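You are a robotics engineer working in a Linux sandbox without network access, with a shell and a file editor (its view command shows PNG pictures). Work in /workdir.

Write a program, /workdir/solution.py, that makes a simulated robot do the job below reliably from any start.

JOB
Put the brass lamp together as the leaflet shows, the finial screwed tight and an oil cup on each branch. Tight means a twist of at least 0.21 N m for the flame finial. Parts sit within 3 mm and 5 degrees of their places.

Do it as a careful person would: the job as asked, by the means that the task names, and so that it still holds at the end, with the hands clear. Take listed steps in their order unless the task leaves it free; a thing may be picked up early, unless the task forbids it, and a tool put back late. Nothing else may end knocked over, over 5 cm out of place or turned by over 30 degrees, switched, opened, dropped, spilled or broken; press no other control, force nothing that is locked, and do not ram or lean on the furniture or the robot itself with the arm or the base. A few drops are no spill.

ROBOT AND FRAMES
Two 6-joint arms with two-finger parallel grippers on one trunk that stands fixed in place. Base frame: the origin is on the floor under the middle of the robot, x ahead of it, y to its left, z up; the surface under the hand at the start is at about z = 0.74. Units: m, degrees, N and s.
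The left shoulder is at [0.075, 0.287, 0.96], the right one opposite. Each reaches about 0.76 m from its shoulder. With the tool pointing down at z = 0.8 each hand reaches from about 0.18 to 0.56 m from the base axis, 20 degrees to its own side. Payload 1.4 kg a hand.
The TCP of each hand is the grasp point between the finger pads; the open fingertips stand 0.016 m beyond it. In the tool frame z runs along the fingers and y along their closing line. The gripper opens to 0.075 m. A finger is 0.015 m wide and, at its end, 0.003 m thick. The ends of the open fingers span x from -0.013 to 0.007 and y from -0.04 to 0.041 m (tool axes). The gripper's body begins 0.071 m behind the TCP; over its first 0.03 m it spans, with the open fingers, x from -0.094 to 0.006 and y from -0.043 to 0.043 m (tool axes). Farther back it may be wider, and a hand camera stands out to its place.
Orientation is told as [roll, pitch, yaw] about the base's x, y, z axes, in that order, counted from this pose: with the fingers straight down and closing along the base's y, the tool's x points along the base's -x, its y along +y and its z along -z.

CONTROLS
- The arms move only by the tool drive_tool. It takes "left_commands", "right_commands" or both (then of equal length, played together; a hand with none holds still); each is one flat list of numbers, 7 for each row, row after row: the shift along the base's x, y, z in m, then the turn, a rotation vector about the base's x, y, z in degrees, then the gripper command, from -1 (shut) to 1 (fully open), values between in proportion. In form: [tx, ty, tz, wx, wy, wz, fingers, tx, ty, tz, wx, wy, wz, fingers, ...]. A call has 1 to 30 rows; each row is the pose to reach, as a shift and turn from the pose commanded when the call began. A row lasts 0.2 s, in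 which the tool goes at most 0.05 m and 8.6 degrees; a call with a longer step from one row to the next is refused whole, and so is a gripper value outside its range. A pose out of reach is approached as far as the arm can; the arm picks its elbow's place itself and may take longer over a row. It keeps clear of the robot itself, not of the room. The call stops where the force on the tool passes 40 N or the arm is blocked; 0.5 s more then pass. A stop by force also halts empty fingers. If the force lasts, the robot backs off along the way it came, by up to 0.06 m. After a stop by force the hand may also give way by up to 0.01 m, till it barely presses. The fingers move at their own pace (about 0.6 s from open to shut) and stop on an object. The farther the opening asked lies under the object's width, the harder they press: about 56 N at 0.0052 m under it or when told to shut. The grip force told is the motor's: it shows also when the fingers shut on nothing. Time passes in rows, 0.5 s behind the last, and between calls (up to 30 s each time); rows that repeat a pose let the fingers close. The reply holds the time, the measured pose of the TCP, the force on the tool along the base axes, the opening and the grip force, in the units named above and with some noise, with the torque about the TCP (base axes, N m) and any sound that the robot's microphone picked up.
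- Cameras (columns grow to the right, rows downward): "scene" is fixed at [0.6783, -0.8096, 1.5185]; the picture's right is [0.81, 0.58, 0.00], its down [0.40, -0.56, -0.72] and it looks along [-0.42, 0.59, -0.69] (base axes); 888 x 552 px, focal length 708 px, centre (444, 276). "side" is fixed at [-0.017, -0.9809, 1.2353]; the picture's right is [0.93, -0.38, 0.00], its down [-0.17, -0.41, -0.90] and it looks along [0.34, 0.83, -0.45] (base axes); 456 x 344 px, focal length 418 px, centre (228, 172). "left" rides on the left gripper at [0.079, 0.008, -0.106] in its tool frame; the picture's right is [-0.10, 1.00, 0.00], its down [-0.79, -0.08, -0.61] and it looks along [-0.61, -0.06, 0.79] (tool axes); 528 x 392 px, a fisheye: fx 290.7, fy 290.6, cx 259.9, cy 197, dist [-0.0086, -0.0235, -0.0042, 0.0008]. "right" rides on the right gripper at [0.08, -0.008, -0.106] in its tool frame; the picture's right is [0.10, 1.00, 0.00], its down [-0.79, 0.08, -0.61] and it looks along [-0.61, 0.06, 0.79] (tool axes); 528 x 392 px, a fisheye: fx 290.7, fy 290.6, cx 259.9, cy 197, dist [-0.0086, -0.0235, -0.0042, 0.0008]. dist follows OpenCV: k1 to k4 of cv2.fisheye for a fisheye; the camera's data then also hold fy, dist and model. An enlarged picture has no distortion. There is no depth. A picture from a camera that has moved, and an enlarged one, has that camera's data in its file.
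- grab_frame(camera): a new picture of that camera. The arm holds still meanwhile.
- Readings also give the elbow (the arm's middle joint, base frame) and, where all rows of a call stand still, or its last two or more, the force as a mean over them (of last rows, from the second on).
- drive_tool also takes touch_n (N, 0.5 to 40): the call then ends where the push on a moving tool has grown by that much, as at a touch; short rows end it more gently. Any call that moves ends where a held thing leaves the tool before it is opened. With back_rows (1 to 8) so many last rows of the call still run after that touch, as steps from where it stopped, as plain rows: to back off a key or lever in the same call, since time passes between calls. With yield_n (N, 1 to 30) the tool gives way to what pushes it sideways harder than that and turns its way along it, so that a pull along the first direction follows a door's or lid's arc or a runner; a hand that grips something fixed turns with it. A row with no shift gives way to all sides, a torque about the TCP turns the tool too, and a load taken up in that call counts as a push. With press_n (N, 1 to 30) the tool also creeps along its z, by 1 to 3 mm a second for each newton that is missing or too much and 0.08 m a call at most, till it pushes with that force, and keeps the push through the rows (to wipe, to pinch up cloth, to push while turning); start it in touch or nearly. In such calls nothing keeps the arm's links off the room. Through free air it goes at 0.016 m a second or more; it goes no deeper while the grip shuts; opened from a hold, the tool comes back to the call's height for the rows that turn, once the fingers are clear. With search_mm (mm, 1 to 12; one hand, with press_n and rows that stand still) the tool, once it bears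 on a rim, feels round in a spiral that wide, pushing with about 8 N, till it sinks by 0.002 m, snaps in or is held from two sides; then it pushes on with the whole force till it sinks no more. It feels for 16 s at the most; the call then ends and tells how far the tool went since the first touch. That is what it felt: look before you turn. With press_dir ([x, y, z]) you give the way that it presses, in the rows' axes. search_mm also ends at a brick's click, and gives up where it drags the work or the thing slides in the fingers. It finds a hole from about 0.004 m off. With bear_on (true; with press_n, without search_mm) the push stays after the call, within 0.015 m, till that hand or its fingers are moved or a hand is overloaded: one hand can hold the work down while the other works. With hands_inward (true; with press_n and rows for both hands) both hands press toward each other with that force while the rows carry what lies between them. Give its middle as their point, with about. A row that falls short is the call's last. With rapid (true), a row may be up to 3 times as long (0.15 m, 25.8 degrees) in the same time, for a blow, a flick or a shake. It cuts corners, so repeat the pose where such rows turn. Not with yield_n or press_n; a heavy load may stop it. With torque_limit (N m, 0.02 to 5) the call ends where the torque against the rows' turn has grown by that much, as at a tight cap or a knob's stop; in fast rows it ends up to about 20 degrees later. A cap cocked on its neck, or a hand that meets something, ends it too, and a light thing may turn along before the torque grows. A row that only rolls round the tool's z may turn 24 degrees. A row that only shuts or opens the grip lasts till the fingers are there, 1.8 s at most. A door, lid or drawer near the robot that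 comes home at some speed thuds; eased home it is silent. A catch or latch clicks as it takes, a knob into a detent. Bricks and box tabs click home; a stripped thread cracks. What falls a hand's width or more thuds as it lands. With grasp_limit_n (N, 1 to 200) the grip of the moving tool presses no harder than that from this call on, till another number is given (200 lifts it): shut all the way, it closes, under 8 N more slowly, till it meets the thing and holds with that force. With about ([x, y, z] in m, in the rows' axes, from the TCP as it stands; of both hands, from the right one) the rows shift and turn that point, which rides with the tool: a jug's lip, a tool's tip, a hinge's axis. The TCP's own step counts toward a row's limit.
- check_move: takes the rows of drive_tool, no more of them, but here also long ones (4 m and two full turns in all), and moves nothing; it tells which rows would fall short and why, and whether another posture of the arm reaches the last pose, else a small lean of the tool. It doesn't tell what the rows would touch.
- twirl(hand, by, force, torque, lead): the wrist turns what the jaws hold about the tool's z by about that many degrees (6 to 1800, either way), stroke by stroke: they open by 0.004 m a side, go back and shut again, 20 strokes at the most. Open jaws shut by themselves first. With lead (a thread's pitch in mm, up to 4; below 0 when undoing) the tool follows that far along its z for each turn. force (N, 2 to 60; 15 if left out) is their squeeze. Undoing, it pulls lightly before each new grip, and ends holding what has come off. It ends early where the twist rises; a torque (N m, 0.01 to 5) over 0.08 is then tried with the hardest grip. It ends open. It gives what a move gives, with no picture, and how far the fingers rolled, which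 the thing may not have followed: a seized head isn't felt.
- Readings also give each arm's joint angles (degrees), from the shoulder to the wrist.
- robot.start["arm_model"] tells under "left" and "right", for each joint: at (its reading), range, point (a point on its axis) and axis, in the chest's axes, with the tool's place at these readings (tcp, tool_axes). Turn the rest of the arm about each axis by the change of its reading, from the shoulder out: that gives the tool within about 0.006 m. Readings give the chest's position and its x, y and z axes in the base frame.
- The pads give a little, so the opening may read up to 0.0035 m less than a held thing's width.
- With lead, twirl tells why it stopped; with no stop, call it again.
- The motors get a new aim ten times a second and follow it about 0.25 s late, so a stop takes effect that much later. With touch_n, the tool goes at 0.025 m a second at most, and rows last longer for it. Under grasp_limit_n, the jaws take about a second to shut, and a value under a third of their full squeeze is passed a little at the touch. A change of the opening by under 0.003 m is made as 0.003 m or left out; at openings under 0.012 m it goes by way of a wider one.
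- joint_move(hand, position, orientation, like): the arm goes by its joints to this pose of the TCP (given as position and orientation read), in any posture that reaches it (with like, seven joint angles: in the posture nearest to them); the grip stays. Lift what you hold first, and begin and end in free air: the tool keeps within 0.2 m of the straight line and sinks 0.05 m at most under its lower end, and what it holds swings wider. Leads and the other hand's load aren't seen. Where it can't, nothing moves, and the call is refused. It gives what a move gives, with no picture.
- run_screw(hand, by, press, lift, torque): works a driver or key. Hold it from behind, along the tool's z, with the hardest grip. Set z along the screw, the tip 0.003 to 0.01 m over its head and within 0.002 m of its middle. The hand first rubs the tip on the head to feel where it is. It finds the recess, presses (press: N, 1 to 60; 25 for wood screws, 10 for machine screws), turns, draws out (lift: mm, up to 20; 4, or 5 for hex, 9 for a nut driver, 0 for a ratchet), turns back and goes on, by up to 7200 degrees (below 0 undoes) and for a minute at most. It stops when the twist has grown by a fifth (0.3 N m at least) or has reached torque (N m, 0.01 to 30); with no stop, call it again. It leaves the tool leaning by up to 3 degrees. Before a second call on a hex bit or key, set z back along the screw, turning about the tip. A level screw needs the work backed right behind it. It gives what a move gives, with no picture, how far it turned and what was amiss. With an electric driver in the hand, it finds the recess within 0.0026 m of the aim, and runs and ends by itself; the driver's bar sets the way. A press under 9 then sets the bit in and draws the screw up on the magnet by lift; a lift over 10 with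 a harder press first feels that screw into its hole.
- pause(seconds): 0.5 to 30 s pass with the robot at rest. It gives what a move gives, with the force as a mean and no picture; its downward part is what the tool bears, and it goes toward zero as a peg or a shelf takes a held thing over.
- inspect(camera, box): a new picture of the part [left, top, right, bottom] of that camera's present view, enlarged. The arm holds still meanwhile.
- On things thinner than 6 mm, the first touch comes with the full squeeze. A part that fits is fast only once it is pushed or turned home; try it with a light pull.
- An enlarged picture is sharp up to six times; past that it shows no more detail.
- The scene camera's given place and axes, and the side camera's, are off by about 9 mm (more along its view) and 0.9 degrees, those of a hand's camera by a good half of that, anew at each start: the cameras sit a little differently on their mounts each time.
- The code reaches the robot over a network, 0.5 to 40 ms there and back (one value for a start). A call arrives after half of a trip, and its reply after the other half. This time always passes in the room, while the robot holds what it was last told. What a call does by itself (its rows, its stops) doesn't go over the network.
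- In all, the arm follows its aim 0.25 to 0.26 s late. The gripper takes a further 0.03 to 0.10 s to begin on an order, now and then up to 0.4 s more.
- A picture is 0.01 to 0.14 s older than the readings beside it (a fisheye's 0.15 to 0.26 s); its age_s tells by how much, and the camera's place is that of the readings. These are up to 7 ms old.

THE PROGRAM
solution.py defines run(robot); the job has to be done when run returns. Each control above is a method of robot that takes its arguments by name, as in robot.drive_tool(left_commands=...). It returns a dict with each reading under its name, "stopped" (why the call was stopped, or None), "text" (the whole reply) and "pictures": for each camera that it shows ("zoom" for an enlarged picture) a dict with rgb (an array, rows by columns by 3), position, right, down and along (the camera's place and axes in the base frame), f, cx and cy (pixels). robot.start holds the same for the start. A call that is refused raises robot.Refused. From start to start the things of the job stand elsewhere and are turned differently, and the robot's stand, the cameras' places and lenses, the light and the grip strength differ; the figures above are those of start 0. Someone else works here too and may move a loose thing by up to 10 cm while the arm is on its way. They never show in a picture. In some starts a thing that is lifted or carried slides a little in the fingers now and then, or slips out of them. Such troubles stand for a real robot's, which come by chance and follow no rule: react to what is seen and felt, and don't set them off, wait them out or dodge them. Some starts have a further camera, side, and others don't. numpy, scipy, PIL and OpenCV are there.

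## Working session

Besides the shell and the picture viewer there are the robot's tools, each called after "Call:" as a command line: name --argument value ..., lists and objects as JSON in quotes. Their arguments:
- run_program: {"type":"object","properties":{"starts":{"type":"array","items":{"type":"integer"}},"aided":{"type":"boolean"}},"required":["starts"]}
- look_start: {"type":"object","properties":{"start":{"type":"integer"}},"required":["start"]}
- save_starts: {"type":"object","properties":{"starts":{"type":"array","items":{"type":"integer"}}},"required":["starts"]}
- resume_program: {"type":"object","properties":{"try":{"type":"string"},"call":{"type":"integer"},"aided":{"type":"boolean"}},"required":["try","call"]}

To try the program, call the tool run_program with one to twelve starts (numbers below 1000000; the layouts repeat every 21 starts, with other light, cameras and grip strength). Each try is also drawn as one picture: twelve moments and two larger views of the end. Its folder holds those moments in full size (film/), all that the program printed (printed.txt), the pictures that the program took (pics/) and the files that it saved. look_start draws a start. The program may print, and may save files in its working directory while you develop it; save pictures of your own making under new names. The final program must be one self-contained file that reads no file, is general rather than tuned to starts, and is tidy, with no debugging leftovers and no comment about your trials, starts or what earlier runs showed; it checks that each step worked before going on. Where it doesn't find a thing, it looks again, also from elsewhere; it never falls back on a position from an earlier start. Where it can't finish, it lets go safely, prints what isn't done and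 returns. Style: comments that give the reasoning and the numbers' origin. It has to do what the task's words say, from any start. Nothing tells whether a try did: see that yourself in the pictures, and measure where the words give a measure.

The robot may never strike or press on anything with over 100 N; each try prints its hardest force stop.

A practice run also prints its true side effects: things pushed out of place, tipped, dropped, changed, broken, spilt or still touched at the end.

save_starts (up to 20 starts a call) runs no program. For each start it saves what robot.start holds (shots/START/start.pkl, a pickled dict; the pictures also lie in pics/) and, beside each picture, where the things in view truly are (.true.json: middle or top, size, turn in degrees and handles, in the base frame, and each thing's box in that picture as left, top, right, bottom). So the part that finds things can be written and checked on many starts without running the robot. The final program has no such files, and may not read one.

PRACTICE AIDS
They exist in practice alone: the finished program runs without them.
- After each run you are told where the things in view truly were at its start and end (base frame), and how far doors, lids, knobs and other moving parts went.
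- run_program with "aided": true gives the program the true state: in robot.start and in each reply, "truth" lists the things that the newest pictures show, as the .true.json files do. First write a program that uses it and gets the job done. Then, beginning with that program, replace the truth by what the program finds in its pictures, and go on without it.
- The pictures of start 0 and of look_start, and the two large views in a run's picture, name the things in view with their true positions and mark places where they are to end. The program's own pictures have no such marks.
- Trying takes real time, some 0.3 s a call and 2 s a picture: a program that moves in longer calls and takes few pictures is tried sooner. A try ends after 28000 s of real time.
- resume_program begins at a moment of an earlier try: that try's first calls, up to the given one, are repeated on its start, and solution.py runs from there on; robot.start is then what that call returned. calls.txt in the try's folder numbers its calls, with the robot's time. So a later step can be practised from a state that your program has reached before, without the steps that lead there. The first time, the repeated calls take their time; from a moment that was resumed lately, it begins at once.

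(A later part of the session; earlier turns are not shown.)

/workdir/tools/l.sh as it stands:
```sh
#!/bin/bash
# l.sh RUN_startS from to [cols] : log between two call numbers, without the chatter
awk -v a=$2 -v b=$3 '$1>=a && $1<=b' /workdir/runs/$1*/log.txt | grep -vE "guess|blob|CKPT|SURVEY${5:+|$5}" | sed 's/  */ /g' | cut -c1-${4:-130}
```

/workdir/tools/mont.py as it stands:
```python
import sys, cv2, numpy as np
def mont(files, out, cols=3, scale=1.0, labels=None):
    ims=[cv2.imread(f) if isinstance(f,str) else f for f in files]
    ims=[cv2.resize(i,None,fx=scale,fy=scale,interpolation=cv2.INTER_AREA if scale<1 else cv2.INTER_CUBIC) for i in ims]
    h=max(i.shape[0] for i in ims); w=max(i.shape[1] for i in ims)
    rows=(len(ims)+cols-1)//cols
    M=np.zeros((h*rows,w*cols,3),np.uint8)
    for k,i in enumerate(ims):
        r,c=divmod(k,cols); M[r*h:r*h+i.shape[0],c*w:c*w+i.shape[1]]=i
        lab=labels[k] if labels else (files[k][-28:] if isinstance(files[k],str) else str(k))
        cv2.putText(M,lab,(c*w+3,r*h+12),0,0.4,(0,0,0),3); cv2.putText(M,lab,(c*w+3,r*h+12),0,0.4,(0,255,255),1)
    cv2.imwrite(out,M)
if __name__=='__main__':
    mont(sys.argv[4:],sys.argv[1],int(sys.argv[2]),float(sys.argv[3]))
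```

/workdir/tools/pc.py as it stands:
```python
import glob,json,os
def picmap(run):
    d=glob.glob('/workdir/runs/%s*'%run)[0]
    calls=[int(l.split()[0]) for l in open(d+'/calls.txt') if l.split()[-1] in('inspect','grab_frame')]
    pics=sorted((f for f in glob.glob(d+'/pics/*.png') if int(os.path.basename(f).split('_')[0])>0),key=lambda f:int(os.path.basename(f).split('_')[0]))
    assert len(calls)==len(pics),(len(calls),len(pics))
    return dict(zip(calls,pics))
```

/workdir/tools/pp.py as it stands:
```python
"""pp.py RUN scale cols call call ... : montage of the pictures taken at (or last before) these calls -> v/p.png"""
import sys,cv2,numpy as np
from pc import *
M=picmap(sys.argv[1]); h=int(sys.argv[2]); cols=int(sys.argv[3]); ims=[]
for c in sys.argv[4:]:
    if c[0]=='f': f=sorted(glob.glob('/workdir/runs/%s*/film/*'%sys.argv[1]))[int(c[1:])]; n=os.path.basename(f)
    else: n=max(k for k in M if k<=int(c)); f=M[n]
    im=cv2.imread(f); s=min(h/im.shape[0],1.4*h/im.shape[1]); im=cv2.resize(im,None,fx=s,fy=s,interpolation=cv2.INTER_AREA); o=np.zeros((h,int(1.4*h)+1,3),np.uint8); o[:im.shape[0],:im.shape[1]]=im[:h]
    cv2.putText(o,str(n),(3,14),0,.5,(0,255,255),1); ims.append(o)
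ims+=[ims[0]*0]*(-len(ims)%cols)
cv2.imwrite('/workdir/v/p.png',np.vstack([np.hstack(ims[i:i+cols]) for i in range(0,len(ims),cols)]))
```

```bash
cd /workdir; python3 tools/mont.py v/m.png 4 1 runs/036_start108/fits/0384.jpg runs/036_start108/fits/0397.jpg runs/036_start108/fits/0441.jpg runs/036_start108/fits/0443.jpg; tools/l.sh 036_start108 1338 1366 150 "settle" | grep -v "fit#" | head -20;  tools/l.sh 036_start108 1700 1977 150 "settle|fit#" | head -70
```

```text
1338 FOUND cup scene at [ 36.9 -53. 75.2] 102
1338 face right 12 35 0.22
1366 FOUND cup scene at [ 36.9 -53. 75.2] 103
1366 PLAN cup 0.37 ('left', np.int64(626), np.int64(45)) 0
1713 FOUND cup scene at [ 36.9 -52.9 75.2] 105
1713 PLAN cup 3.92 ('right', np.int64(1370), np.int64(17)) 0
1713 RELAY cup 3.92 0.47 10.18 ('right', np.float64(0.566860093122998))
1714 TROUBLE a pose is out of the right arm's reach
1723 PLAN cup 4.02 ('right', np.int64(1370), np.int64(17)) 0
1723 RELAY cup 4.02 0.47 11.24 ('right', np.float64(0.5859003337684477))
1727 TROUBLE the cup is not where it was
1743 FOUND cup scene at [ 36.9 -52.9 75.2] 108
1743 face right 12 35 0.22
1769 FOUND cup scene at [ 36.9 -52.9 75.2] 104
1769 PLAN cup 4.0 ('right', np.int64(1370), np.int64(17)) 0
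1769 RELAY cup 4.0 0.47 11.99 ('right', np.float64(0.6026624026057577))
1773 TROUBLE the cup is not where it was
1789 FOUND cup scene at [ 36.9 -52.9 75.2] 105
1789 face right 12 35 0.22
1816 FOUND cup scene at [ 36.9 -52.9 75.2] 104
1816 PLAN cup 4.05 ('right', np.int64(1370), np.int64(17)) 0
1816 RELAY cup 4.05 0.47 13.22 ('right', np.float64(0.6150569952735205))
1820 TROUBLE the cup is not where it was
1836 FOUND cup scene at [ 36.9 -52.9 75.2] 103
1836 face right 12 35 0.22
1863 FOUND cup scene at [ 36.9 -52.9 75.2] 105
1863 PLAN cup 4.12 ('right', np.int64(1370), np.int64(17)) 0
1863 RELAY cup 4.12 0.47 14.2 ('right', np.float64(0.6304860017206295))
1867 TROUBLE the cup is not where it was
1883 FOUND cup scene at [ 37. -52.9 75.2] 102
1883 face right 12 35 0.22
1911 FOUND cup scene at [ 36.9 -53. 75.2] 164
1911 PLAN cup 1.87 ('right', np.int64(410), np.int64(20)) 0
1921 before close [-0.8 0.4 -0.3 4.6 3. 0.3]
1922 closed 45.2 46.6
1925 in hand 45.2 [-0.1 -0.6 -1. -0.2 0.1 1.5]
1929 face left -96 20 0.22
1934 off [ 0.1 1.5 31.2 0.4 0.5 0.7] sd [ 2.4 6.7 2.5 5.7 3.3 15.3]
1942 off [ 0.8 -0.4 11.8 -0.3 0.1 -0.3] sd [ 2. 5.1 2.1 5.4 3.1 11.5]
1944 sink 4.81 0.0 [ 0.4 -0.4 5.8 -0.2 0. -0.1] [ 0.8 1. -0.2]
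1946 sink -0.0 0.0 [ 0.4 -0.4 2.3 -0.1 -0.1 -0.1] [ 0.9 -0.8 0. ]
1948 sink -6.0 1.5 [ 1.2 -0.1 -0.6 0. -0.4 -0.2] [ 0.9 -0.6 0.5]
1956 witnessed cup [0 1 1]
1956 seated cup [ 0.4 0. -0.2] 0.13
1963 face right 0 35 0.22
1966 witnessed cup [1 0 0 0 1]
1966 seated cup [-0.6 -0.9 0.2] 1.38
1968 witnessed cup [1 0 1]
1968 seated cup [ 0. -0.4 -0.1] 0.45
1970 witnessed cup [1 0 1]
1970 seated cup [-0.2 -0.7 -0.2] 0.28
1972 witnessed cup [1 0 1]
1972 seated cup [ 0.3 -0.2 -0.6] 0.51
1974 LEFT []
1977 AUDIT foot at [ 38.9 -10.4 74.1] 0
1977 AUDIT dish at [ 38.9 -10.4 78.2] 15
1977 AUDIT stout at [ 38.9 -10.4 80.1] 60
1977 AUDIT ring at [ 38.9 -10.4 84.1] 91
1977 AUDIT slim at [ 38.9 -10.4 85.9] -75
1977 AUDIT branch at [ 40.8 -10.4 85.8] 1
1977 AUDIT branch at [38.9 -8.5 85.9] 91
1977 AUDIT branch at [ 39. -12.2 85.9] -88
1977 AUDIT branch at [ 37.1 -10.4 85.9] -179
1977 AUDIT bowl at [ 38.9 -10.4 90.9] 41
1977 AUDIT bead at [ 39. -10.4 93.5] -30
1977 AUDIT finial at [ 39. -10.4 94.9] -103
1977 AUDIT cup at [ 39.1 -18.3 87.6] -148
1977 AUDIT cup at [ 30.9 -10.5 87.6] 47
1977 AUDIT cup at [38.9 -2.4 87.7] 46
1977 AUDIT cup at [ 46.9 -10.4 87.6] -58
1977 AUDIT leaflet at [68.3 1.9 74. ] -1
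1977 AUDIT block at [ 46.7 -30.7 74. ] 4
1977 END 225.41 3356.42 186
```

View /workdir/v/m.png

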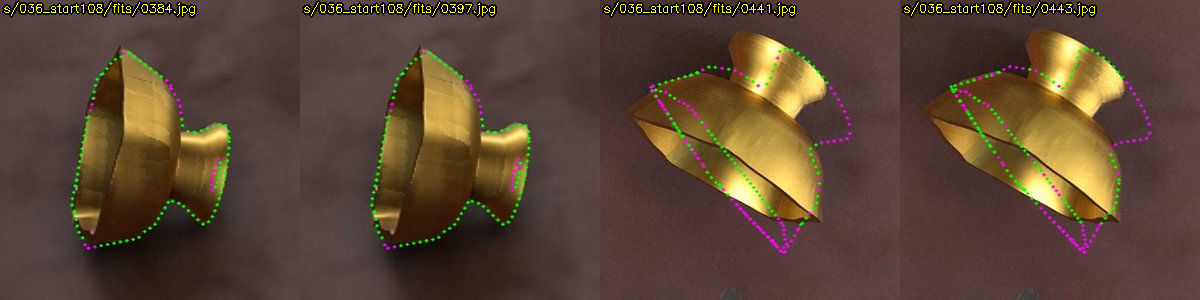

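```bash
cd /workdir; tools/l.sh 036_start108 1338 1360 150 "settle" | head -5; grep -n "guess\|blob\|SURVEY" runs/036_start108/log.txt | awk -F: '{print $2}' | awk '$1>=1336 && $1<=1366' | cut -c1-140 | head -60; grep -n "FALLEN\|RESTS\|ON_EDGE\|UPRIGHT" src/models.py; ls runs/036_start108/pics | awk -F_ '$1>=1338 && $1<=1366' | head -40
```

```text
1338 fit#384 scene cup! q 0.84 sur 5 share 1.00 [-0.7 0.2 0.1] 
1338 FOUND cup scene at [ 36.9 -53. 75.2] 102
1338 face right 12 35 0.22
1341 fit#385 right foot q 0.90 sur 1 share 0.46 [ 0.4 -0.6 -0.6] 
1342 fit#386 right bowl q 0.80 sur 4 share 0.70 [ 1. 0.2 -0.5] 
1336 SURVEY scene 4
1338    blob [ 38.1 -54.5  75.2] 1176.69 True
1338       guess cup [1.  0.  0.3] 156.0 -0.11 0.82 1.0
1338       guess cup [1.  0.  0.3] 144.0 -0.11 0.84 1.0
1338       guess cup [1.  0.  0.3] 168.0 -0.15 0.82 1.0
1338       guess cup [1.  0.  0.3] 132.0 -0.16 0.79 1.0
1338       guess cup [1.  0.  0.3] 12.0 -0.17 0.47 1.0
1338       guess cup [1.  0.  0.3] 24.0 -0.18 0.51 1.0
1338       guess cup [1.  0.  0.3] 36.0 -0.19 0.36 1.0
1338       guess cup [1.  0.  0.3] -0.0 -0.19 0.52 1.0
1344 SURVEY right 4
1346    blob [ 39.4 -54.   75.2] 1556.84 True
1346       guess cup [1.  0.  0.3] 156.0 -0.11 0.58 1.0
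1346       guess cup [1.  0.  0.3] 168.0 -0.12 0.57 1.0
1346       guess cup [1.  0.  0.3] -48.0 -0.13 0.53 1.0
1346       guess cup [1.  0.  0.3] -36.0 -0.15 0.35 1.0
1346       guess cup [1.  0.  0.3] -60.0 -0.15 0.57 1.0
1346       guess cup [0. 0. 1.] 60.0 -0.16 0.27 1.0
1346       guess cup [0. 0. 1.] 54.0 -0.16 0.26 1.0
1346       guess cup [0. 0. 1.] 12.0 -0.16 0.37 1.0
1347    blob [ 43.1 -36.9  75.2] 531.15 True
1348    blob [ 77.7 -56.3  75.2] 351.91 True
1349    blob [ 48.9 -39.6  75.2] 181.59 True
1357 SURVEY right 4
1359    blob [ 79.8 -56.7  75.2] 196.44 True
1360    blob [ 42.9 -37.7  75.2] 152.5 True
1364 SURVEY scene 4
1366    blob [ 38.1 -54.5  75.2] 1176.11 True
1366       guess cup [1.  0.  0.3] 156.0 -0.11 0.81 1.0
1366       guess cup [1.  0.  0.3] 144.0 -0.11 0.82 1.0
1366       guess cup [1.  0.  0.3] 168.0 -0.15 0.82 1.0
1366       guess cup [1.  0.  0.3] 132.0 -0.16 0.82 1.0
1366       guess cup [1.  0.  0.3] 12.0 -0.17 0.47 1.0
1366       guess cup [1.  0.  0.3] 24.0 -0.18 0.48 1.0
1366       guess cup [1.  0.  0.3] 36.0 -0.19 0.39 1.0
1366       guess cup [1.  0.  0.3] -0.0 -0.19 0.53 1.0
1346_zoom.json
1346_zoom.png
1347_zoom.json
1347_zoom.png
1348_zoom.json
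1348_zoom.png
1349_scene.json
1349_scene.png
1357_zoom.json
1357_zoom.png
1360_zoom.json
1360_zoom.png
```

```bash
cd /workdir; cat src/models.py src/grips.py src/plan.py; cat src/dims.py; cat src/head.txt
```

```text
from shapes import *
from dims import DIMS


def mirrored(half, height):
    return list(half) + [(r, height - z) for r, z in half[::-1]]


def bore(s, r, height):
    return s.edge(circle(r, height, 24), HOLE).edge(circle(r, 0, 24), HOLE, -1)


def build(name, d):
    s = Shape(PLAIN if name in ('rod', 'finger') else BRASS)
    if name == 'foot':
        s.lathe(d, n=48).edge(circle(*d[-1]), CREASE)
    elif name == 'rod':
        s.lathe(d, n=24)
    elif name == 'dish':
        bore(s.lathe(d[:5], n=48).lathe([(d[5][0], 9), *d[5:7]]), d[7][0], 20).edge(circle(*d[4], 48), CREASE)
        s.mouth = d[4][1] / 1000
    elif name in ('stout', 'slim'):
        h = 40 if name == 'stout' else 50
        bore(s.lathe(mirrored(d[:-1], h)), d[-1][0], h)
    elif name == 'bead':
        bore(s.lathe(mirrored(d[:-1], 14)[:4] + mirrored(d[:-1], 14)[5:]), d[-1][0], 14)
    elif name == 'ring':
        (R, h), (r0, r1), (w, b) = d
        bore(s.lathe([(R, 0), (R, h)], n=48), b, h).edge(circle(R, h, 48), CREASE)
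        for k in range(4):
            s.edge(np.array([[r0, -w, h], [r1, -w, h], [r1, w, h], [r0, w, h]]) @ turn(UP, 90 * k).T, HOLE)
    elif name == 'bowl':
        bore(lobed(s, d[2:4], d[:2]).lathe([(d[4][0], 16), *d[4:6]]), d[6][0], 26)
    elif name == 'cup':
        lobed(s.lathe(d[:4], n=24), d[5:7], d[3:5]).edge(circle(d[7][0], 0, 24), HOLE, -1)
    elif name == 'finial':
        s.lathe(d[:6]).edge(circle(d[12][0], 0, 24), HOLE, -1)
        t, c = d[11]
        s.piece([[sx * (w - k), sy * (t - c + k), z - k * (i == 4)] for i, (w, z) in enumerate(d[6:11])
                 for k in (0, c) for sx in (-1, 1) for sy in (-1, 1)])
    elif name == 'branch':
        (a, b, depth), (x0, x1, w, h), (r,) = d[:3]
        s.piece(rounded_box((-a, -b, -depth), (a, b, 0), 1.2)).piece(rounded_box((x0, -w, 0), (x1, w, h), 1.5))
        joints = [s.points(ball(r) + [x, 0, z]) for x, z in d[3:11]]
        s.hulls += [np.concatenate(pair) for pair in zip(joints, joints[1:])]
        at = (d[11][0], 0)
        s.lathe(d[12:15], at, 24).lathe([(d[15][0], d[14][1]), *d[15:17]], at, 16)
        x, z, r, t = d[17]
        s.solid = len(s.hulls)      # the thin eye in the bend is there to see, but it does not stop the fingers
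        s.piece([circle(r, y, 16)[:, [0, 2, 1]] + [x, 0, z] for y in (-t, t)])
    elif name == 'finger':
        cuts = [s.points([[front, gap, z], [back, gap, z], [back, gap + u, z], [front, gap + t, z]])
                for z, front, back, gap, t, u in d]
        s.hulls += [np.concatenate(pair) for pair in zip(cuts, cuts[1:])]
    return s.finish()


def flipped(shape):
    """The mirror image across the plane y = 0."""
    s = Shape(shape.kind)
    s.pts, s.hulls = shape.pts * [1, -1, 1], shape.hulls
    return s.finish()


SHAPE = {name: build(name, d) for name, d in DIMS.items()}
SHAPE['thumb'] = flipped(SHAPE['finger'])
SHAPE['tip'] = Shape(PLAIN).lathe([(4.0, 185), *DIMS['rod'][2:]], n=24).finish()
# Two things that are only in the way: the wooden block, and the leaflet, an A3 sheet that leans back by 30 degrees.
SHAPE['block'] = Shape(PLAIN).piece(rounded_box((-47.5, -95, 0), (47.5, 95, 18), 0.3)).finish()
SHAPE['leaflet'] = Shape(PLAIN).piece(rounded_box((0, -210, 4), (4, 210, 301), 0.3) @ turn([0, 1, 0], 30).T).finish()
SHAPE['palm'] = Shape(PLAIN).piece(rounded_box((-100, -62, -85), (12, 62, -50), 1)).finish()


def jaws(width):
    """Both fingers at an opening, as one shape."""
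    s = Shape(PLAIN)
    for sign in (1, -1):
        s.hulls += [len(s.pts) + h for h in SHAPE['finger'].hulls]
        s.pts = np.vstack([s.pts, (SHAPE['finger'].pts + [0, width / 2, 0]) * [1, sign, 1]])
    return s.finish()
from bench import *


# --- Ways to hold each part ----------------------------------------------------------------------------------

def girdle(height, width, cost=0.0):
    """Pinches across a turned part at one height, from every side."""
    return [((0, 0, height), (np.cos(a), np.sin(a), 0), width, cost) for a in np.radians(np.arange(0, 180, 15))]


def slant(x, z, degrees, width, cost):
    """A pinch within the plane y = 0, which is level while a branch or the finial lies on its side."""
    return (x, 0, z), tuple(turn([0, -1, 0], degrees)[:, 0]), width, cost


# Each pinch: its middle (mm) and its direction in the part's axes, the width there (mm), and a cost that
# ranks a grip on flat faces or a tall cylinder before one on a lip or a tube.
PINCHES = {
    'dish': girdle(15.5, 24), 'bowl': girdle(21.5, 24), 'ring': girdle(9.5, 58), 'bead': girdle(7, 30),
    'stout': girdle(20, 38.7), 'slim': girdle(25, 26.4),
    'cup': [((1.7 * x, 1.7 * y, 27), (x, y, 0), 46.6, 0) for x, y, _ in circle(1, 0, 5)]
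    + [((-18.6 * x, -18.6 * y, 23.5), tuple(unit([x, y, k])), 4 + 5 * k, 1.5 + k) for x, y, _ in circle(1, 0, 5) for k in (0.5, 1)]
    + [((0, 0, 1), (-y, x, 0), 24.4, 1.5) for x, y, _ in circle(1, 0, 5)],
    'finial': girdle(5.7, 26) + [((0, 0, 33), (0, 1, 0), 6, 0.3), ((0, 0, 32), (1, 0, 0), 31, 1.0)]
    + [slant(0, 5.7, degrees, 27.6, 1 + abs(degrees) / 30) for degrees in (-30, -15, 15, 30)],
    'branch': [((3.5, 0, 9), (0, 1, 0), 11.6, 0), ((20, 0, 26), (0, 1, 0), 10, 0.6), ((45, 0, 7.5), (0, 1, 0), 10, 0.8),
               ((60, 0, 20.5), (0, 1, 0), 20, 1.0), slant(0, -8.5, 0, 11.8, 0.3), slant(60, 22.5, 0, 20, 0.8),
               slant(60, 22, -13, 20, 1.0), slant(32, 16.3, 33, 11.5, 0.8), slant(32, 16, -28, 58, 1.6),
               slant(12.3, 6.7, 53, 57, 1.0), slant(56.5, 16.7, 85, 29.5, 1.2)],
}
# Places on the pads to pinch with (mm, tool axes), and their cost: the deeper, the more room for error.
PADS = (((-2, 0, 4), 0.0), ((0, 0, 8), 0.1), ((0.5, 0, 10.3), 0.2), ((1, 0, 12), 0.4))
SPARES = np.array([0.009, 0.007, 0.005, 0.0035])    # m between each open finger and the part: the most that fits
COMING = pose(p=np.outer([0, 0.01], -UP))[:, None]      # the open hand at the part, and on its way there


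class Grips:
    """All grips on one kind of part that keep the hand off the rest of it; T is the tool in the part's axes."""
    known = {}

    def __init__(self, kind):
        tree, found, tested = cKDTree(SHAPE[kind].skin()), [], {}

        def gaps(T, width):
            return tree.query(hand_balls(T, width)[0], distance_upper_bound=0.04)[0] - SHUT_BALLS[:, 3]

        for middle, across, width, cost in PINCHES[kind]:
            first = unit(np.cross(across, UP if abs(across[2]) < 0.9 else [1, 0, 0]))
            ahead = turn(across, np.arange(0, 360, 10)) @ first
            R = np.vstack([np.stack([np.cross(y, ahead), y + 0 * ahead, ahead], -1) for y in np.outer([1, -1], across)])
            for pad, more in PADS:
                T = pose(R, (middle - R @ pad) / 1000)
                case = middle, pad, None if kind in ROUND + ('ring',) else across     # round parts: one side will do
                if case not in tested:
                    shut = gaps(T, width / 1000 + 0.0025)
                    fits = np.flatnonzero((shut[:, :len(TIPS)].min(1) > 0.0003) & (shut[:, len(TIPS):].min(1) > 0.004))
                    openings = opened(width / 1000, SPARES[:4 if kind == 'branch' else 1])
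                    room = np.minimum([gaps(T[fits] @ COMING, opening).min((0, 2)) for opening in openings], 0.004)
                    tested[case] = [row for row in zip(fits, openings[room.argmax(0)], room.max(0)) if row[2] > 0.0022]
                found += [(T[k], width / 1000, opening, cost + more + 200 * (0.004 - room), np.array(pad) / 1000)
                          for k, opening, room in tested[case]]
        self.T, self.width, self.opening, self.cost, self.pad = map(np.array, zip(*found))

    @classmethod
    def of(cls, kind):
        if kind not in cls.known:
            cls.known[kind] = cls(kind)
        return cls.known[kind]


def opened(width, spare=SPARES[0]):
    return np.minimum(width + 2 * spare, 0.075)


def standoff(T, by):
    """The tool drawn back from a part on the table: half along its fingers, half upward."""
    return shifted(T, by * unit(UP - T[..., :3, 2]))


def strain(arm, T):
    """Cost of tool poses that come near the end of a joint or of the reach; infinite beyond."""
    q, room = arm.reach(T)
    folded = np.maximum(np.abs(q[..., 4] - 90) - 55, 0) / 15    # wrist nearly locked: it swings wide for little
    return np.where(room > 1, 4 / np.maximum(room, 1) + folded, np.inf)


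def crowding(gap, least):
    """Cost of a free distance: infinite under the least, and fading over the next centimetre."""
    return np.where(gap > least, 0.8 * np.exp(np.minimum(least - gap, 0) / 0.004), np.inf)
from grips import *


# --- Choosing arm, grip and seat -----------------------------------------------------------------------------

FAIR = 2.6      # a way that costs more is so tight or so stretched that a detour is worth looking for


def cheapest(bound, surcharge, limit=np.inf, most=2400):
    """The least bound + surcharge and its place, the slow surcharge being worked out only where it may matter."""
    best, order = (limit, None), np.argsort(bound, axis=None)
    for start in range(0, min(order.size, most), 40):
        batch = order[start:start + 40]
        batch = batch[bound.flat[batch] < best[0] - 0.05]
        if not len(batch):
            break
        total = bound.flat[batch] + surcharge(*np.unravel_index(batch, bound.shape))
        if total.min() < best[0]:
            best = total.min(), np.unravel_index(batch[total.argmin()], bound.shape)
    return best


class Spots:
    """Poses on the table, to take a thing from or to put it down at.

    drop: how far the fingers may reach under the thing, which then falls that little way."""

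    def __init__(self, poses, extra=0.0, ignore=(), drop=0.0):
        self.poses, self.extra, self.ignore, self.drop = poses, extra, ignore, drop

    def bound(self, arm, T, pad):
        cost = strain(arm, T)
        near = np.isfinite(cost)
        centres, radii = hand_balls(T[near], 0.04)
        low = (centres[..., 2] - radii - 0.004 * (SHUT_BALLS[:, 2] < -0.03)).min(-1) - TABLE
        cost[near] += strain(arm, standoff(T[near], 0.04)) / 2 + np.where(low > 0.0008 - self.drop, np.maximum(-500 * low, 0), np.inf)
        return cost + self.extra

    def surcharge(self, space, T, pad, width):
        q = space.arm.reach(np.array([T, standoff(T, 0.02)]))[0]
        return crowding(space.clearance(q, opened(width), floor=0.005 + self.drop).min(0), 0.003)


class Seats:
    """Poses on the lamp that a part may go to, straight down from depth above; each on its holder."""

    def __init__(self, kind, holders, places, ignore=()):
        self.kind, self.holders, self.places, self.ignore = kind, holders, np.array(places), ignore
        self.depth = PEGS[kind] if kind in PEGS else ROD - LEVELS[kind]

    @property
    def poses(self):
        return np.array([holder.T for holder in self.holders]) @ self.places

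    def rest(self, holder, place):
        """How a part comes to rest at a place, and the doubt of that. A branch droops by its tenon's play."""
        droop = turn([0, 1, 0], 3.0 * (self.kind == 'branch'))
        yaw = 0 if self.kind in ROUND else 1.5 if self.kind == 'branch' else 4
        return holder.T @ place @ pose(droop), doubt([0.0005, 0.0005, 0.0015], [1, 1, yaw])

    def swing(self, T, pad):
        """Degrees by which the hand has to swing down round its pinch, lest the rod's tip meet the palm.

        The palm begins 0.056 m behind the pinch; from 66 degrees on, the rod passes in front of it."""
        over = TABLE + ROD + 0.006 - (T[..., 2, 3] + (T[..., 2, :3] * pad).sum(-1))
        need = np.minimum(np.degrees(np.arccos(0.056 / np.maximum(over, 0.056))), 66)
        return np.maximum(need - np.degrees(np.arctan2(-T[..., 2, 0], -T[..., 2, 2])), 0) * (need > 0) * (self.kind in LEVELS)

    def bound(self, arm, T, pad):
        swing = self.swing(T, pad)
        top, low = shifted(T, (self.depth + 0.02) * UP), strain(arm, swung(T, pad, swing))
        # A part that is let go on the rod before it is down slides the rest of the way: possible, but rough.
        low = np.where(swing > 0, np.minimum(low, 3) + np.maximum(swing - 16, 0) / 20, low)
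        return (strain(arm, top) + low) * 0.7

    def surcharge(self, space, T, pad, width):
        top, low = shifted(T, self.depth * UP), swung(T, pad, self.swing(T, pad))
        gap = space.clearance(space.arm.reach(np.array([top, low]))[0], opened(width, 0.003))
        slides = self.swing(T, pad) > 0
        return crowding(gap[0], 0.001) + np.minimum(crowding(gap[1], 0.001), np.where(slides, 2, np.inf))


def swung(T, pad, degrees):
    """The tool swung round the pinch, its camera's side going down."""
    R = turn([0, -1, 0], degrees)
    return T @ pose(R, pad - (R @ pad[..., None])[..., 0])


class Way:
    """The cheapest way to bring a thing from a pose on the table to one of the goal's poses."""

    def __init__(self, bench, thing, goal, start=None, limit=np.inf, most=1200):
        self.cost, self.arm = limit, None
        grips, table = Grips.of(thing.kind), Spots(thing.T if start is None else start)
        for arm in bench.arms:
            picks = table.poses @ grips.T
            first = grips.cost + table.bound(arm, picks, None) + thing.failed(arm, grips.T)
            usable = np.flatnonzero(np.isfinite(first))
            T, pads, widths = goal.poses @ grips.T[usable, None], grips.pad[usable], grips.width[usable]
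            bound = first[usable, None] + goal.bound(arm, T, pads[:, None])
            space = Space(bench, arm, [thing, *goal.ignore], other=False)
            order = np.argsort(bound.min(1, initial=np.inf))[:most]
            for batch in np.split(order, range(40, len(order), 40)):
                batch = batch[bound[batch].min(1, initial=np.inf) < self.cost - 0.05]
                if not len(batch):
                    break
                crowd = table.surcharge(space, picks[usable[batch]], None, widths[batch])
                cost, place = cheapest(bound[batch] + crowd[:, None], lambda i, j: goal.surcharge(
                    space, T[batch[i], j], pads[batch[i]], widths[batch[i]]), self.cost, 240)
                if place:
                    self.cost, self.arm, self.grip, self.seat = cost, arm, usable[batch[place[0]]], place[1]


def best_seat(bench, arm, goal):
    """The goal's cheapest pose for what the arm holds, as it truly sits in the fingers."""
    T, space = goal.poses @ inv(arm.held.frame.local), Space(bench, arm, other=False)
    place = cheapest(goal.bound(arm, T, arm.pad), lambda j: goal.surcharge(space, T[j], arm.pad, arm.width))[1]
    if not place:
        raise Trouble(f'the {arm.held.kind} cannot be placed as it is held')
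    return place[0]
DIMS = {
 'foot': [(74.7, 2.3), (74.89, 6.68), (64.0, 8.0), (61.0, 11.0), (60.01, 15.62), (48.25, 20.61), (34.14, 26.34), (19.0, 32.0), (19.0, 36.0), (22.48, 37.03), (21.05, 40.52)],
 'rod': [(3.97, 41.0), (3.98, 205.0), (3.97, 205.2), (3.8, 217.31), (2.93, 219.0)],
 'dish': [(10.0, 0.0), (27.0, 1.6), (41.0, 4.6), (49.94, 10.5), (50.07, 11.01), (12.0, 19.0), (11.0, 20.0), (4.48, 20.0)],
 'stout': [(10.46, -0.0), (11.48, 1.69), (9.9, 4.91), (7.25, 7.48), (11.09, 9.63), (10.05, 10.93), (16.59, 14.87), (19.36, 17.52), (4.52, 40.0)],
 'slim': [(10.47, -0.0), (11.48, 1.68), (8.04, 7.71), (7.9, 9.88), (11.04, 12.0), (8.74, 13.87), (11.25, 18.67), (13.19, 22.27), (4.52, 50.0)],
 'ring': [(28.99, 18.0), (12.14, 24.8), (4.83, 4.52)],
 'bead': [(9.88, 0.0), (13.37, 1.97), (14.94, 5.01), (14.91, 7.0), (4.56, 14.0)],
 'bowl': [(12.0, 0.0), (30.8, 3.0), (8.7, 42.5, 42.4, 38.8, 37.6, 37.2), (16.3, 51.7, 51.4, 45.1, 43.3, 43.3), (12.0, 25.0), (11.0, 26.0), (4.46, 26.0)],
 'cup': [(11.61, 0.0), (12.21, 0.61), (8.72, 6.55), (8.38, 10.02), (15.78, 12.91), (16.14, 18.5, 19.59, 18.91, 18.99, 17.5), (28.0, 25.07, 24.86, 22.39, 21.48, 21.6), (3.8, 0.0)],
 'finial': [(11.65, -0.0), (13.06, 1.35), (12.85, 9.94), (7.67, 14.34), (6.08, 16.29), (5.88, 20.66), (6.5, 19.21), (15.14, 29.41), (15.51, 33.55), (10.54, 45.83), (0.83, 58.39), (3.0, 0.6), (4.47, 0.0)],
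 'branch': [(5.91, 4.39, 16.0), (-3.83, 9.8, 5.78, 16.44), (4.98,), (3.87, 14.08), (10.59, 25.03), (15.86, 26.89), (26.6, 25.51), (36.23, 8.67), (45.08, 7.28), (54.52, 8.06), (59.06, 13.95), (59.91,), (6.0, 16.71), (9.93, 19.62), (9.95, 21.72), (3.97, 28.61), (2.6, 30.66), (19.79, 15.34, 6.99, 1.42)],
 'finger': [(16.0, 4.79, -4.66, 0.0, 1.8, 1.8), (14.4, 6.33, -6.33, -0.24, 2.72, 2.31), (-12.92, 6.59, -30.9, 0.69, 6.58, 4.0), (-35.0, 6.9, -52.97, 1.97, 14.29, 6.0), (-56.0, 8.22, -85.0, 2.88, 20.8, 10.0)],
}
"""Put the brass lamp together with two soft arms, going by cameras and touch.

The arms' readings are off by millimetres and degrees, while the parts fit with half a millimetre of play. So
each part has a drawn shape that is fitted to the edges in the pictures, and one filter keeps the poses of the
parts, the cameras and the hands. Before a part is lowered, it and its seat are measured in the same pictures.
After each step the cameras check the result; after a mishap the hands are freed, what is lost is looked for,
and the step is planned anew.
"""
```

```bash
cd /workdir; cat src/arm.py; tools/l.sh 036_start110 135 152 170 "fit#"
```

```text
from edges import *


# --- The arms ------------------------------------------------------------------------------------------------

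# N, going by how far each part bends the arm
WEIGHT = {'dish': 1.8, 'stout': 1.45, 'ring': 3.0, 'slim': 1.2, 'branch': 1.0, 'bowl': 1.9, 'bead': 0.65, 'finial': 0.8, 'cup': 0.7}


def finger_balls():
    """Balls that fill one finger, as x, y, z, radius in m, with y counted from the middle of the shut jaws."""
    cuts = np.array(DIMS['finger'])[::-1]
    balls = []
    for z in (14.8, 12.5, 9.5, 6, 2, -3, -9, -16, -24, -33, -43, -53):
        front, back, gap, thick = (np.interp(z, cuts[:, 0], cuts[:, k]) for k in range(1, 5))
        r = thick / 2
        count = int((front - back - 2 * r) / max(3, 1.6 * r)) + 2
        balls += [(x, gap + r, z, r) for x in np.linspace(front - r, back + r, count)]
    return np.array(balls) / 1000


FINGER_BALLS = finger_balls()
# The rails and the motor of the gripper, then the camera on its stalk; the task gives the outer measures.
PALM_BALLS = np.array([(x, y, -72, 15) for x in (-81, -56, -31, -6) for y in (-35, -12, 12, 35)]
                      + [(-44, 0, z, 36) for z in (-108, -138, -168)] + [(-82, 0, -105, 20)]
                      + [(x, 0, -117, 10) for x in (0, 16, 32, 48, 64)] + [(85, 0, -115, 20)]) / 1000
TIPS = np.tile(FINGER_BALLS[:, 2] > -0.03, 2)
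SHUT_BALLS = np.vstack([FINGER_BALLS, FINGER_BALLS * [1, -1, 1, 1], PALM_BALLS])
JAW = np.r_[np.repeat([0.5, -0.5], len(FINGER_BALLS)), np.zeros(len(PALM_BALLS))]


def hand_balls(T, width):
    """Centres and radii of the gripper's balls at given poses and openings: the two fingers first."""
    return apply(T, SHUT_BALLS[:, :3]) + (np.asarray(width)[..., None] * JAW)[..., None] * T[..., None, :3, 1], SHUT_BALLS[:, 3]


def link_balls(side, q):
    """Centres and radii of balls round the links, sized from pictures of the robot."""
    _, points, axes = forward(side, q)
    _, shoulder, elbow, knuckle, wrist, _ = np.moveaxis(points, -2, 0)
    balls = [(wrist, 0.042), (wrist - 0.065 * axes[..., 4, :], 0.046), (knuckle, 0.052), (elbow, 0.058)]
    balls += [(elbow + (knuckle - elbow) * t, 0.05) for t in (0.2, 0.4, 0.6, 0.8)]
    balls += [(shoulder + (elbow - shoulder) * t, r) for t, r in ((0, 0.055), (0.27, 0.044), (0.52, 0.042), (0.77, 0.042))]
    return np.stack([c for c, _ in balls], -2), np.array([r for _, r in balls])


def shaded(eye, X, centres, radii):
    """Which of the points the balls hide from the eye."""
    ray, C = X - eye, centres - eye
    t = np.clip(ray @ C.T / (ray * ray).sum(1)[:, None], 0, 1)
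    return (norm(ray[:, None] * t[..., None] - C) < radii).any(1)


def home_for(side, eye):
    """A place to wait at, over the rod's height and out to the arm's own side, that hides little from the eye."""
    s, homes = -MIRROR[side], []
    work = np.array([(x, y, TABLE + z) for x in np.arange(0.33, 0.72, 0.04) for y in np.arange(-0.45, 0.46, 0.04)
                     for z in np.arange(0, 0.01 + 0.2 * (np.hypot(x - 0.48, y) < 0.1), 0.03)])
    for x, y, z, azimuth, tilt in ((0.29, 0.47, 1.02, 35, 25), (0.3, 0.47, 1.2, 35, 60), (0.08, 0.58, 1.02, 88, 25),
                                   (0.25, 0.52, 1.3, 50, 85)):
        T = pose(tilted(azimuth * s, tilt), [x, y * s, z])
        hidden = shaded(eye, work, *hand_balls(T, 0.075)) | shaded(eye, work, *link_balls(side, inverse(side, T)[0]))
        homes.append((hidden.mean() + 0.015 * len(homes), T))
    return min(homes, key=lambda home: home[0])[1]


def between(poses, shift, degrees):
    """The way from the first pose through the others, in steps of at most that shift (m) and turn."""
    rows = []
    for here, ahead in zip(poses, poses[1:]):
        step = difference(ahead, here)
        count = int(max(norm(step[:3]) / shift, np.degrees(norm(step[3:])) / degrees)) + 1
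        rows += [nudged(here, step * k / count) for k in range(1, count + 1)]
    return rows


PLAY = doubt(0.0008, 0.2)      # what changes from move to move: twice the scatter seen in free air


def arm_errors():
    """Mean and covariance of what parts the true tool from its reading, as the hands' cameras measure it.

    Six numbers each: the joints' zeros, a shift and turn of the whole arm at its shoulder, the gripper's seat
    on the wrist, and the play. The wrist's zeros are the large ones, and the shift makes up for most of the
    way that the fourth joint's error carries the tool."""
    mean = np.r_[np.zeros(6), 0.0006, 0, -0.0024, 0, -0.016, 0, 0.0006, -0.0002, -0.0009, np.zeros(9)]
    cov = block_diag(np.diag(np.radians([0.35, 0.35, 0.35, 3, 1.5, 2]) ** 2),
                     doubt([0.002, 0.003, 0.002], [0.12, 0.4, 0.2]), doubt(0.0007, 0.25), PLAY)
    tie = np.eye(24)
    tie[6:9, 3] = 0.231, 0, -0.042
    return mean, tie @ cov @ tie.T


def flex(q):
    """Degrees by which the links bend under their own weight, unseen by the motors; measured likewise."""
    _, lift, bend, nod, tilt, _ = np.moveaxis(np.radians(q), -1, 0)
    pitch, none = lift + bend + nod, 0 * lift
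    return np.stack([none, 0.43 * np.sin(lift) + 0.45 * np.sin(lift + bend - FORE_BEND), none,
                     0.67 * np.sin(pitch), -0.58 * np.cos(pitch) * np.cos(tilt), none], -1)


class Arm:
    """One arm: its motion, and its true tool pose T as the filter's correction of the reading."""
    GIVE = 0.07     # the links bend by this share of what a load or a push takes the motors off their aim
    # Degrees by which each link is measured to trail its aim. In the first joint, which no weight holds to one
    # side, part of that is backlash: the readings do not show it, though it is 2.5 mm at the tool.
    FRICTION, BACKLASH = np.array([0.27, 0.23, 0.23, 0.22, 0.16, 0.15]), 0.15
    STIFFNESS = np.radians([80, 80, 80, 10, 10, 10])    # N m a degree, measured: 3 N bend the arm by 0.02 m

    def __init__(self, bench, side):
        self.bench, self.side = bench, side
        self.index, self.errors = bench.belief.enrol(self, 24), arm_errors()[0]
        self.loose = slice(self.index.stop - 6, self.index.stop)
        self.mistrust(1)
        self.read = self.command = read_pose(bench.robot.start, side)
        self.swivel = inverse(side, self.read)[0][0]
        self.note(bench.robot.start)
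        self.opening, self.sag, self.working = self.width, np.zeros(6), 0.0
        self.held = self.pad = self.span = None
        self.home = home_for(side, np.array(bench.robot.start['pictures']['scene']['position']))
        self.lens = View(bench.robot.start['pictures'][side])
        self.camera = Frame(bench.belief, self.lens.read, doubt([0.004, 0.004, 0.006], 0.45, self.lens.read[:3, :3]), self)

    def basis(self, q):
        """How each of the errors moves the tool at these joint angles."""
        T, points, axes = forward(self.side, q)
        return np.hstack([np.vstack([np.cross(axes, T[:3, 3] - points).T, axes.T]),
                          lever(T[:3, 3] - SHOULDER[self.side]), np.kron(np.eye(2), T[:3, :3]), np.eye(6)])

    def nudge(self, x):
        self.errors = self.errors + x
        zeros, base, seat, self.slack = self.errors.reshape(4, 6)
        self.zeros, self.seat = np.degrees(zeros) + self.give, nudged(np.eye(4), seat)
        self.base = shifted(about(SHOULDER[self.side], rot(base[3:])), base[:3])
        self.T = self.posed(self.q)

    def motion(self, at):
        J = np.zeros((6, len(self.bench.belief.cov)))
        J[:, self.index] = lever(at - self.T[:3, 3]) @ self.slopes
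        return J

    def mistrust(self, share):
        """Add a share of the doubt that there is about the arm's errors at the start."""
        self.bench.belief.cov[self.index, self.index] += share * arm_errors()[1]

    def loosen(self, cov):
        self.bench.belief.cov[self.loose, self.loose] += cov

    def note(self, reply):
        """Take in a reading. What was learned of the sag and play fades over about 0.1 m or 30 degrees."""
        self.width, self.force = reply[self.side + '_grip_width'], np.array(reply[self.side + '_contact_force'])
        self.twist = reply[self.side + '_ft_torque'][2]
        self.q = inverse(self.side, read_pose(reply, self.side))[0]
        self.give = self.GIVE * np.clip(self.q - inverse(self.side, self.command)[0], -4, 4)
        self.q[0] = self.swivel = np.clip(self.swivel, self.q[0] - self.BACKLASH, self.q[0] + self.BACKLASH)
        before, self.read = self.read, forward(self.side, self.q)[0]
        self.slopes = self.basis(self.q)
        moved = difference(self.read, before)
        moved = norm(moved[:3]) / 0.1 + norm(moved[3:]) / 0.5
        kept = np.exp(-moved)
        self.bench.belief.cov[self.loose] *= kept
        self.bench.belief.cov[:, self.loose] *= kept
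        backlash = self.slopes[:, 0] * np.radians(self.BACKLASH) * (min(moved / 0.01, 1) * 0.3 + 0.5 * (1 - kept))
        self.loosen((1 - kept ** 2) * PLAY + np.outer(backlash, backlash))
        self.nudge(np.r_[np.zeros(18), (kept - 1) * self.errors[18:]])

    def reach(self, T):
        """Joint readings and room left for true tool poses."""
        q, room = inverse(self.side, inv(self.base) @ nudged(T, -self.slack) @ inv(self.seat), self.zeros)
        return q - flex(q), room

    def posed(self, q):
        """True tool poses for joint readings."""
        return nudged(self.base @ forward(self.side, q + flex(q) + self.zeros)[0] @ self.seat, self.slack)

    def balls(self, q=None, width=None):
        """Centres and radii of the balls of the hand and the links, now or at given joint angles."""
        hand = hand_balls(self.T if q is None else self.posed(q), self.width if width is None else width)
        links = link_balls(self.side, (self.q if q is None else q) + self.zeros)
        return np.concatenate([hand[0], apply(self.base, links[0])], -2), np.r_[hand[1], links[1]]

    def droop(self, q):
        """Degrees by which the joints give under the part in the hand, or the twist that it works against."""
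        T, points, axes = forward(self.side, q)
        torque = self.working * UP
        if self.holds():
            middle = apply(T @ self.held.frame.local, self.held.shape.centre)
            torque = WEIGHT[self.held.kind] * np.cross(UP, middle[..., None, :] - points)
        return (axes * torque).sum(-1) / self.STIFFNESS

    def aim(self, q):
        """The commanded poses at which the arm would stand at these joint angles, if it touched nothing."""
        q = q - self.droop(q)
        # The elbow is straight at 14 degrees. Keeping it bent, with its neighbours making up, costs 2 mm of reach.
        T = forward(self.side, q + np.maximum(23 - q[..., 2:3], 0) * [0, -0.49, 1, -0.51, 0, 0])[0]
        return shifted(T @ pose(rot(-self.sag[3:])), -self.sag[:3])

    def send(self, rows, **options):
        """One call of the drive, through the poses."""
        bench, steps = self.bench, np.array([difference(T, self.command) for T in rows])
        grip = np.full(len(rows), np.clip(self.opening / 0.0375 - 1, -1, 1))
        order = {self.side + '_commands': np.column_stack([steps[:, :3], np.degrees(steps[:, 3:]), grip]).ravel().tolist()}
        # A row that falls short would move the commanded pose without a word, so the robot is asked first.
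        if np.abs(steps).max() > 0.005 and any('short' in key for key in bench.call('check_move', **order)):
            log('SHORT', bench.robot.last['text'], len(rows), self.q, inverse(self.side, rows[-1]))  # DEV
            raise Trouble(f'the {self.side} arm would fall short')
        reply = bench.call('drive_tool', **order, **options)
        self.command = rows[-1]
        for arm in bench.arms:
            if reply['stopped']:    # the robot then aims both hands at where they are
                arm.command = read_pose(reply, arm.side)
            arm.note(reply)
        if reply['stopped']:
            self.command = self.aim(self.q)
            raise Trouble(f'the {self.side} arm was stopped: {reply["stopped"]}')

    def play(self, poses, **options):
        """Command the poses in turn, in rows that keep within 0.05 m and 8.6 degrees, and come to rest:
        the arm trails by 0.25 s, and a picture may be as much older than its readings."""
        rows = between([self.command, *poses], 0.045, 7.5)
        rows += rows[-1:] * 2
        while rows:
            turns = [norm(difference(T, self.command)[3:]) for T in rows[:30]]
            count = np.argmax(np.append(turns, np.inf) > 2.5)
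            self.send(rows[:count], **options)
            rows = rows[count:]
        for _ in range(2):
            behind = difference(self.aim(self.q), self.command)
            if norm(behind[:3]) < 0.025 and norm(behind[3:]) < 0.12:
                return
            log('astray', self.side, behind * 1000, self.force, self.q)  # DEV
            self.send([self.command] * 5)
        raise Trouble(f'the {self.side} arm is held up')

    def steer(self, q, free=True):
        """Go through the postures, each joint aimed ahead by its friction and the tool above by its sag.

        The sag (base axes for the shift, tool axes for the turn) is learned only in free air, and only by a
        share of each miss, as much of that is scatter. In touch, what the tool falls short by tells the push."""
        way = np.clip(np.diff(q, axis=0, prepend=[self.q]) / 0.15, -1, 1)
        for swivel in q[:, 0]:
            self.swivel = np.clip(self.swivel, swivel - self.BACKLASH, swivel + self.BACKLASH)
        self.play(self.aim(q + self.FRICTION * way))
        if free:
            miss = difference(self.read, forward(self.side, q[-1])[0])
            DEV.bend(self, np.r_[miss, self.sag] * 1000, way[-1], len(q))  # DEV
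            self.sag = self.sag + 0.45 * np.r_[np.clip(miss[:3], -0.006, 0.006), np.clip(miss[3:] @ self.read[:3, :3], -0.02, 0.02)]

    def follow(self, poses, pace=0.015, free=True):
        """Go straight from one true pose to the next, at most pace (m) in a row."""
        q, room = self.reach(np.array(between([self.T, *poses], pace, 330 * pace)))
        if room.min() < min(-2, self.reach(self.T)[1] - 0.5):
            raise Trouble(f'a pose is out of the {self.side} arm\'s reach')
        self.steer(q, free)

    def settle(self, T, within, tries=4):
        """Go to a pose close by, and again if the tool is not within so many m of it.

        A tool that stays well off touches something: what it falls short by is then no sag to be learned."""
        sag, misses = self.sag, [np.inf]
        for _ in range(tries):
            error = difference(T, self.T)
            if norm(error[:3]) < within and norm(error[3:]) < 0.008 + within * 4:
                return
            self.follow([T])
            misses.append(norm(difference(T, self.T)[:3]))
            if min(misses[-2:]) > 0.003 and misses[-1] > 0.75 * misses[-2]:
                self.sag = sag
                log('      blocked', difference(T, self.T) * 1000, self.force)  # DEV
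                return
            log('      settle', difference(T, self.T) * 1000, self.sag * 1000)  # DEV

    def holds(self):
        """Whether the fingers still stand about as far apart as when they took the thing."""
        return self.held is not None and self.width > 0.6 * self.span

    def slipped(self, cov):
        """Allow for the held part having moved round the pinch."""
        J = lever(self.held.T[:3, 3] - apply(self.T, self.pad))
        self.held.frame.loosen(J @ cov @ J.T)

    def relax(self):
        """Stop pushing: aim the arm at where it is."""
        self.working = 0.0
        self.steer(self.q[None], free=False)

    def grip(self, opening, force=None):
        """Set the opening; with a force, shut on a thing."""
        if opening and self.holds():
            raise Trouble(f'the {self.side} hand is not free')
        self.opening = opening
        self.play([self.command], **({'grasp_limit_n': force} if force else {}))
 141 settle [-1.1 1.3 -0.3 1.3 5.1 2.8] [ 0. -1.6 1. -3.3 -1.1 -1.3]
 144 settle [-0.3 0.5 0.9 1.7 3.1 4.1] [ 0.2 -1.9 0.6 -2. -2.7 -0. ]
 146 settle [ 0.4 0.5 0.8 2. -1.6 2.5] [ 0. -2. 0.3 -0.6 -2.7 0.1]
 148 settle [-0.5 -0.7 0.4 0.1 -0.5 4.2] [ 0.3 -1.7 0.1 0.9 -2.6 1.3]
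 148 before close [ 0.5 0.7 -0.4 -0.1 0.5 -4.2]
 149 TROUBLE the left arm was stopped: stopped in row 1 (left hand): the force on the tool passed its limit at 40 N (the readings are from after the stop); the commanded 
```

```bash
cd /workdir; awk '$1>=118 && $1<=215' runs/036_start110/log.txt | grep -v "settle\|guess\|fit#" | cut -c1-330 | head -40; sed -n 145,156p runs/036_start110/calls.txt | cut -c1-250; ls runs/036_start110/pics | awk -F_ '$1>=135 && $1<=175' | grep png | tr '\n' ' '
```

```text
 118    lowered 51.44 15.73 [ 0.1  0.1  1.6 -3.6  2.1 -5. ] [ 0.2 -0.1 -1.3]
 120    lowered 33.96 15.73 [ 0.3  0.3  1.1 -2.4  4.1 -2.8] [ 0.   0.6 -1.3]
 122    lowered 16.48 15.73 [ 0.1  0.2  1.6 -2.2  3.4 -3.3] [ 1.   0.1 -0.4]
 124    lowered -1.0 15.73 [ 0.2  0.3  1.  -1.   0.8 -4. ] [-0.6  0.6 -0.3]
 131 witnessed dish [1 1 0]
 131 seated dish [ 0.3  0.  -0.1] 0.02
 131 CKPT
 132 PLAN stout 0.44 ('left', np.int64(1228), np.int64(22)) 0
 148 before close [ 0.5  0.7 -0.4 -0.1  0.5 -4.2]
 149 TROUBLE the left arm was stopped: stopped in row 1 (left hand): the force on the tool passed its limit at 40 N (the readings are from after the stop); the commanded pose is now the measured one
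 157 CKPT
 160 PLAN stout 0.45 ('left', np.int64(50), np.int64(14)) 0
 172 before close [-0.3  0.3 -0.2 -2.7  3.4  1.6]
 173 closed 34.4 38.7
 176 in hand 34.4 [-0.2  0.2  0.2 -0.2  0.5  0.3]
 180 face right 36 5 0.22
 185 off [ -0.1  -0.9 179.7   0.1  -0.2   0.4] sd [ 7.5  5.9  2.9  5.   4.8 25.8]
 191 off [  0.9   2.  162.   -0.4   0.2  -0. ] sd [ 6.7  5.2  2.4  4.4  4.1 25.3]
 198 off [ -0.5  -0.1 160.1   0.1   0.1  -0. ] sd [ 6.6  5.1  2.3  4.1  3.9 24.8]
 200    sink 153.08 0.0 [  0.   -0.2 155.6   0.   -0.1   0. ] [ 0.7 -0.4 -1.6]
 202    sink 148.57 0.0 [  0.3  -0.3 151.3  -0.   -0.2   0. ] [ 0.7 -0.1 -0.8]
 203    sink 144.32 0.0 [  0.7  -0.4 146.3   0.   -0.1  -0. ] [-0.6  0.1 -0.1]
 204    sink 139.29 0.0 [  0.3  -0.  141.3   0.1  -0.1   0.1] [ 0.5  0.6 -1.5]
 205    sink 135.5 0.0 [  0.4  -0.3 137.6  -0.   -0.2  -0.1] [ 0.8  0.2 -1.4]
 207    lowered 120.28 0.0 [-0.2 -0.2  1.   1.2 -2.5  1.9] [ 0.4 -0.4 -0.1]
 209    lowered 102.96 0.0 [-0.2  0.   1.9 -1.2 -6.2  1.5] [-0.1  0.5 -1. ]
 211    lowered 85.63 0.0 [ 0.   0.2  0.7 -0.1 -4.4  0.9] [ 0.1  0.  -0.3]
 213    lowered 68.3 0.0 [ 0.7  0.1  1.1 -0.1 -4.5  2.3] [-0.6  1.4 -0.6]
145 139.8 s check_move
146 141.0 s drive_tool
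147 141.0 s check_move
148 142.1 s drive_tool
149 143.0 s drive_tool
150 144.1 s drive_tool
151 145.3 s drive_tool
152 146.4 s drive_tool
153 146.4 s check_move
154 148.4 s drive_tool
155 148.4 s check_move
156 152.5 s drive_tool
148_zoom.png 149_zoom.png 150_scene.png 158_zoom.png 162_zoom.png 
```

```bash
cd /workdir; ls runs/036_start110/pics | grep png | awk -F_ '$1>=120 && $1<=180' | tr '\n' ' '; awk '$1>=132 && $1<=160' runs/036_start110/log.txt | grep "fit#" | cut -c1-120; cd tools; python3 pp.py 036_start110 300 4 138 142 143 158 2>&1 | tail -2
```

```text
148_zoom.png 149_zoom.png 150_scene.png 158_zoom.png 162_zoom.png 179_zoom.png 180_zoom.png  139    fit#44 left stout q 0.95 sur 6 share 1.00 [-1.   7.6 -0.9] 
 142    fit#45 left stout q 0.87 sur 1 share 1.00 [ 0.2 -0.7  0.2] 
 158    fit#46 scene foot q 0.98 sur 0 share 0.53 [-0.  0. -0.] 
 159    fit#47 scene dish q 0.95 sur 0 share 0.92 [ 0.1  0.2 -0.1] 
```

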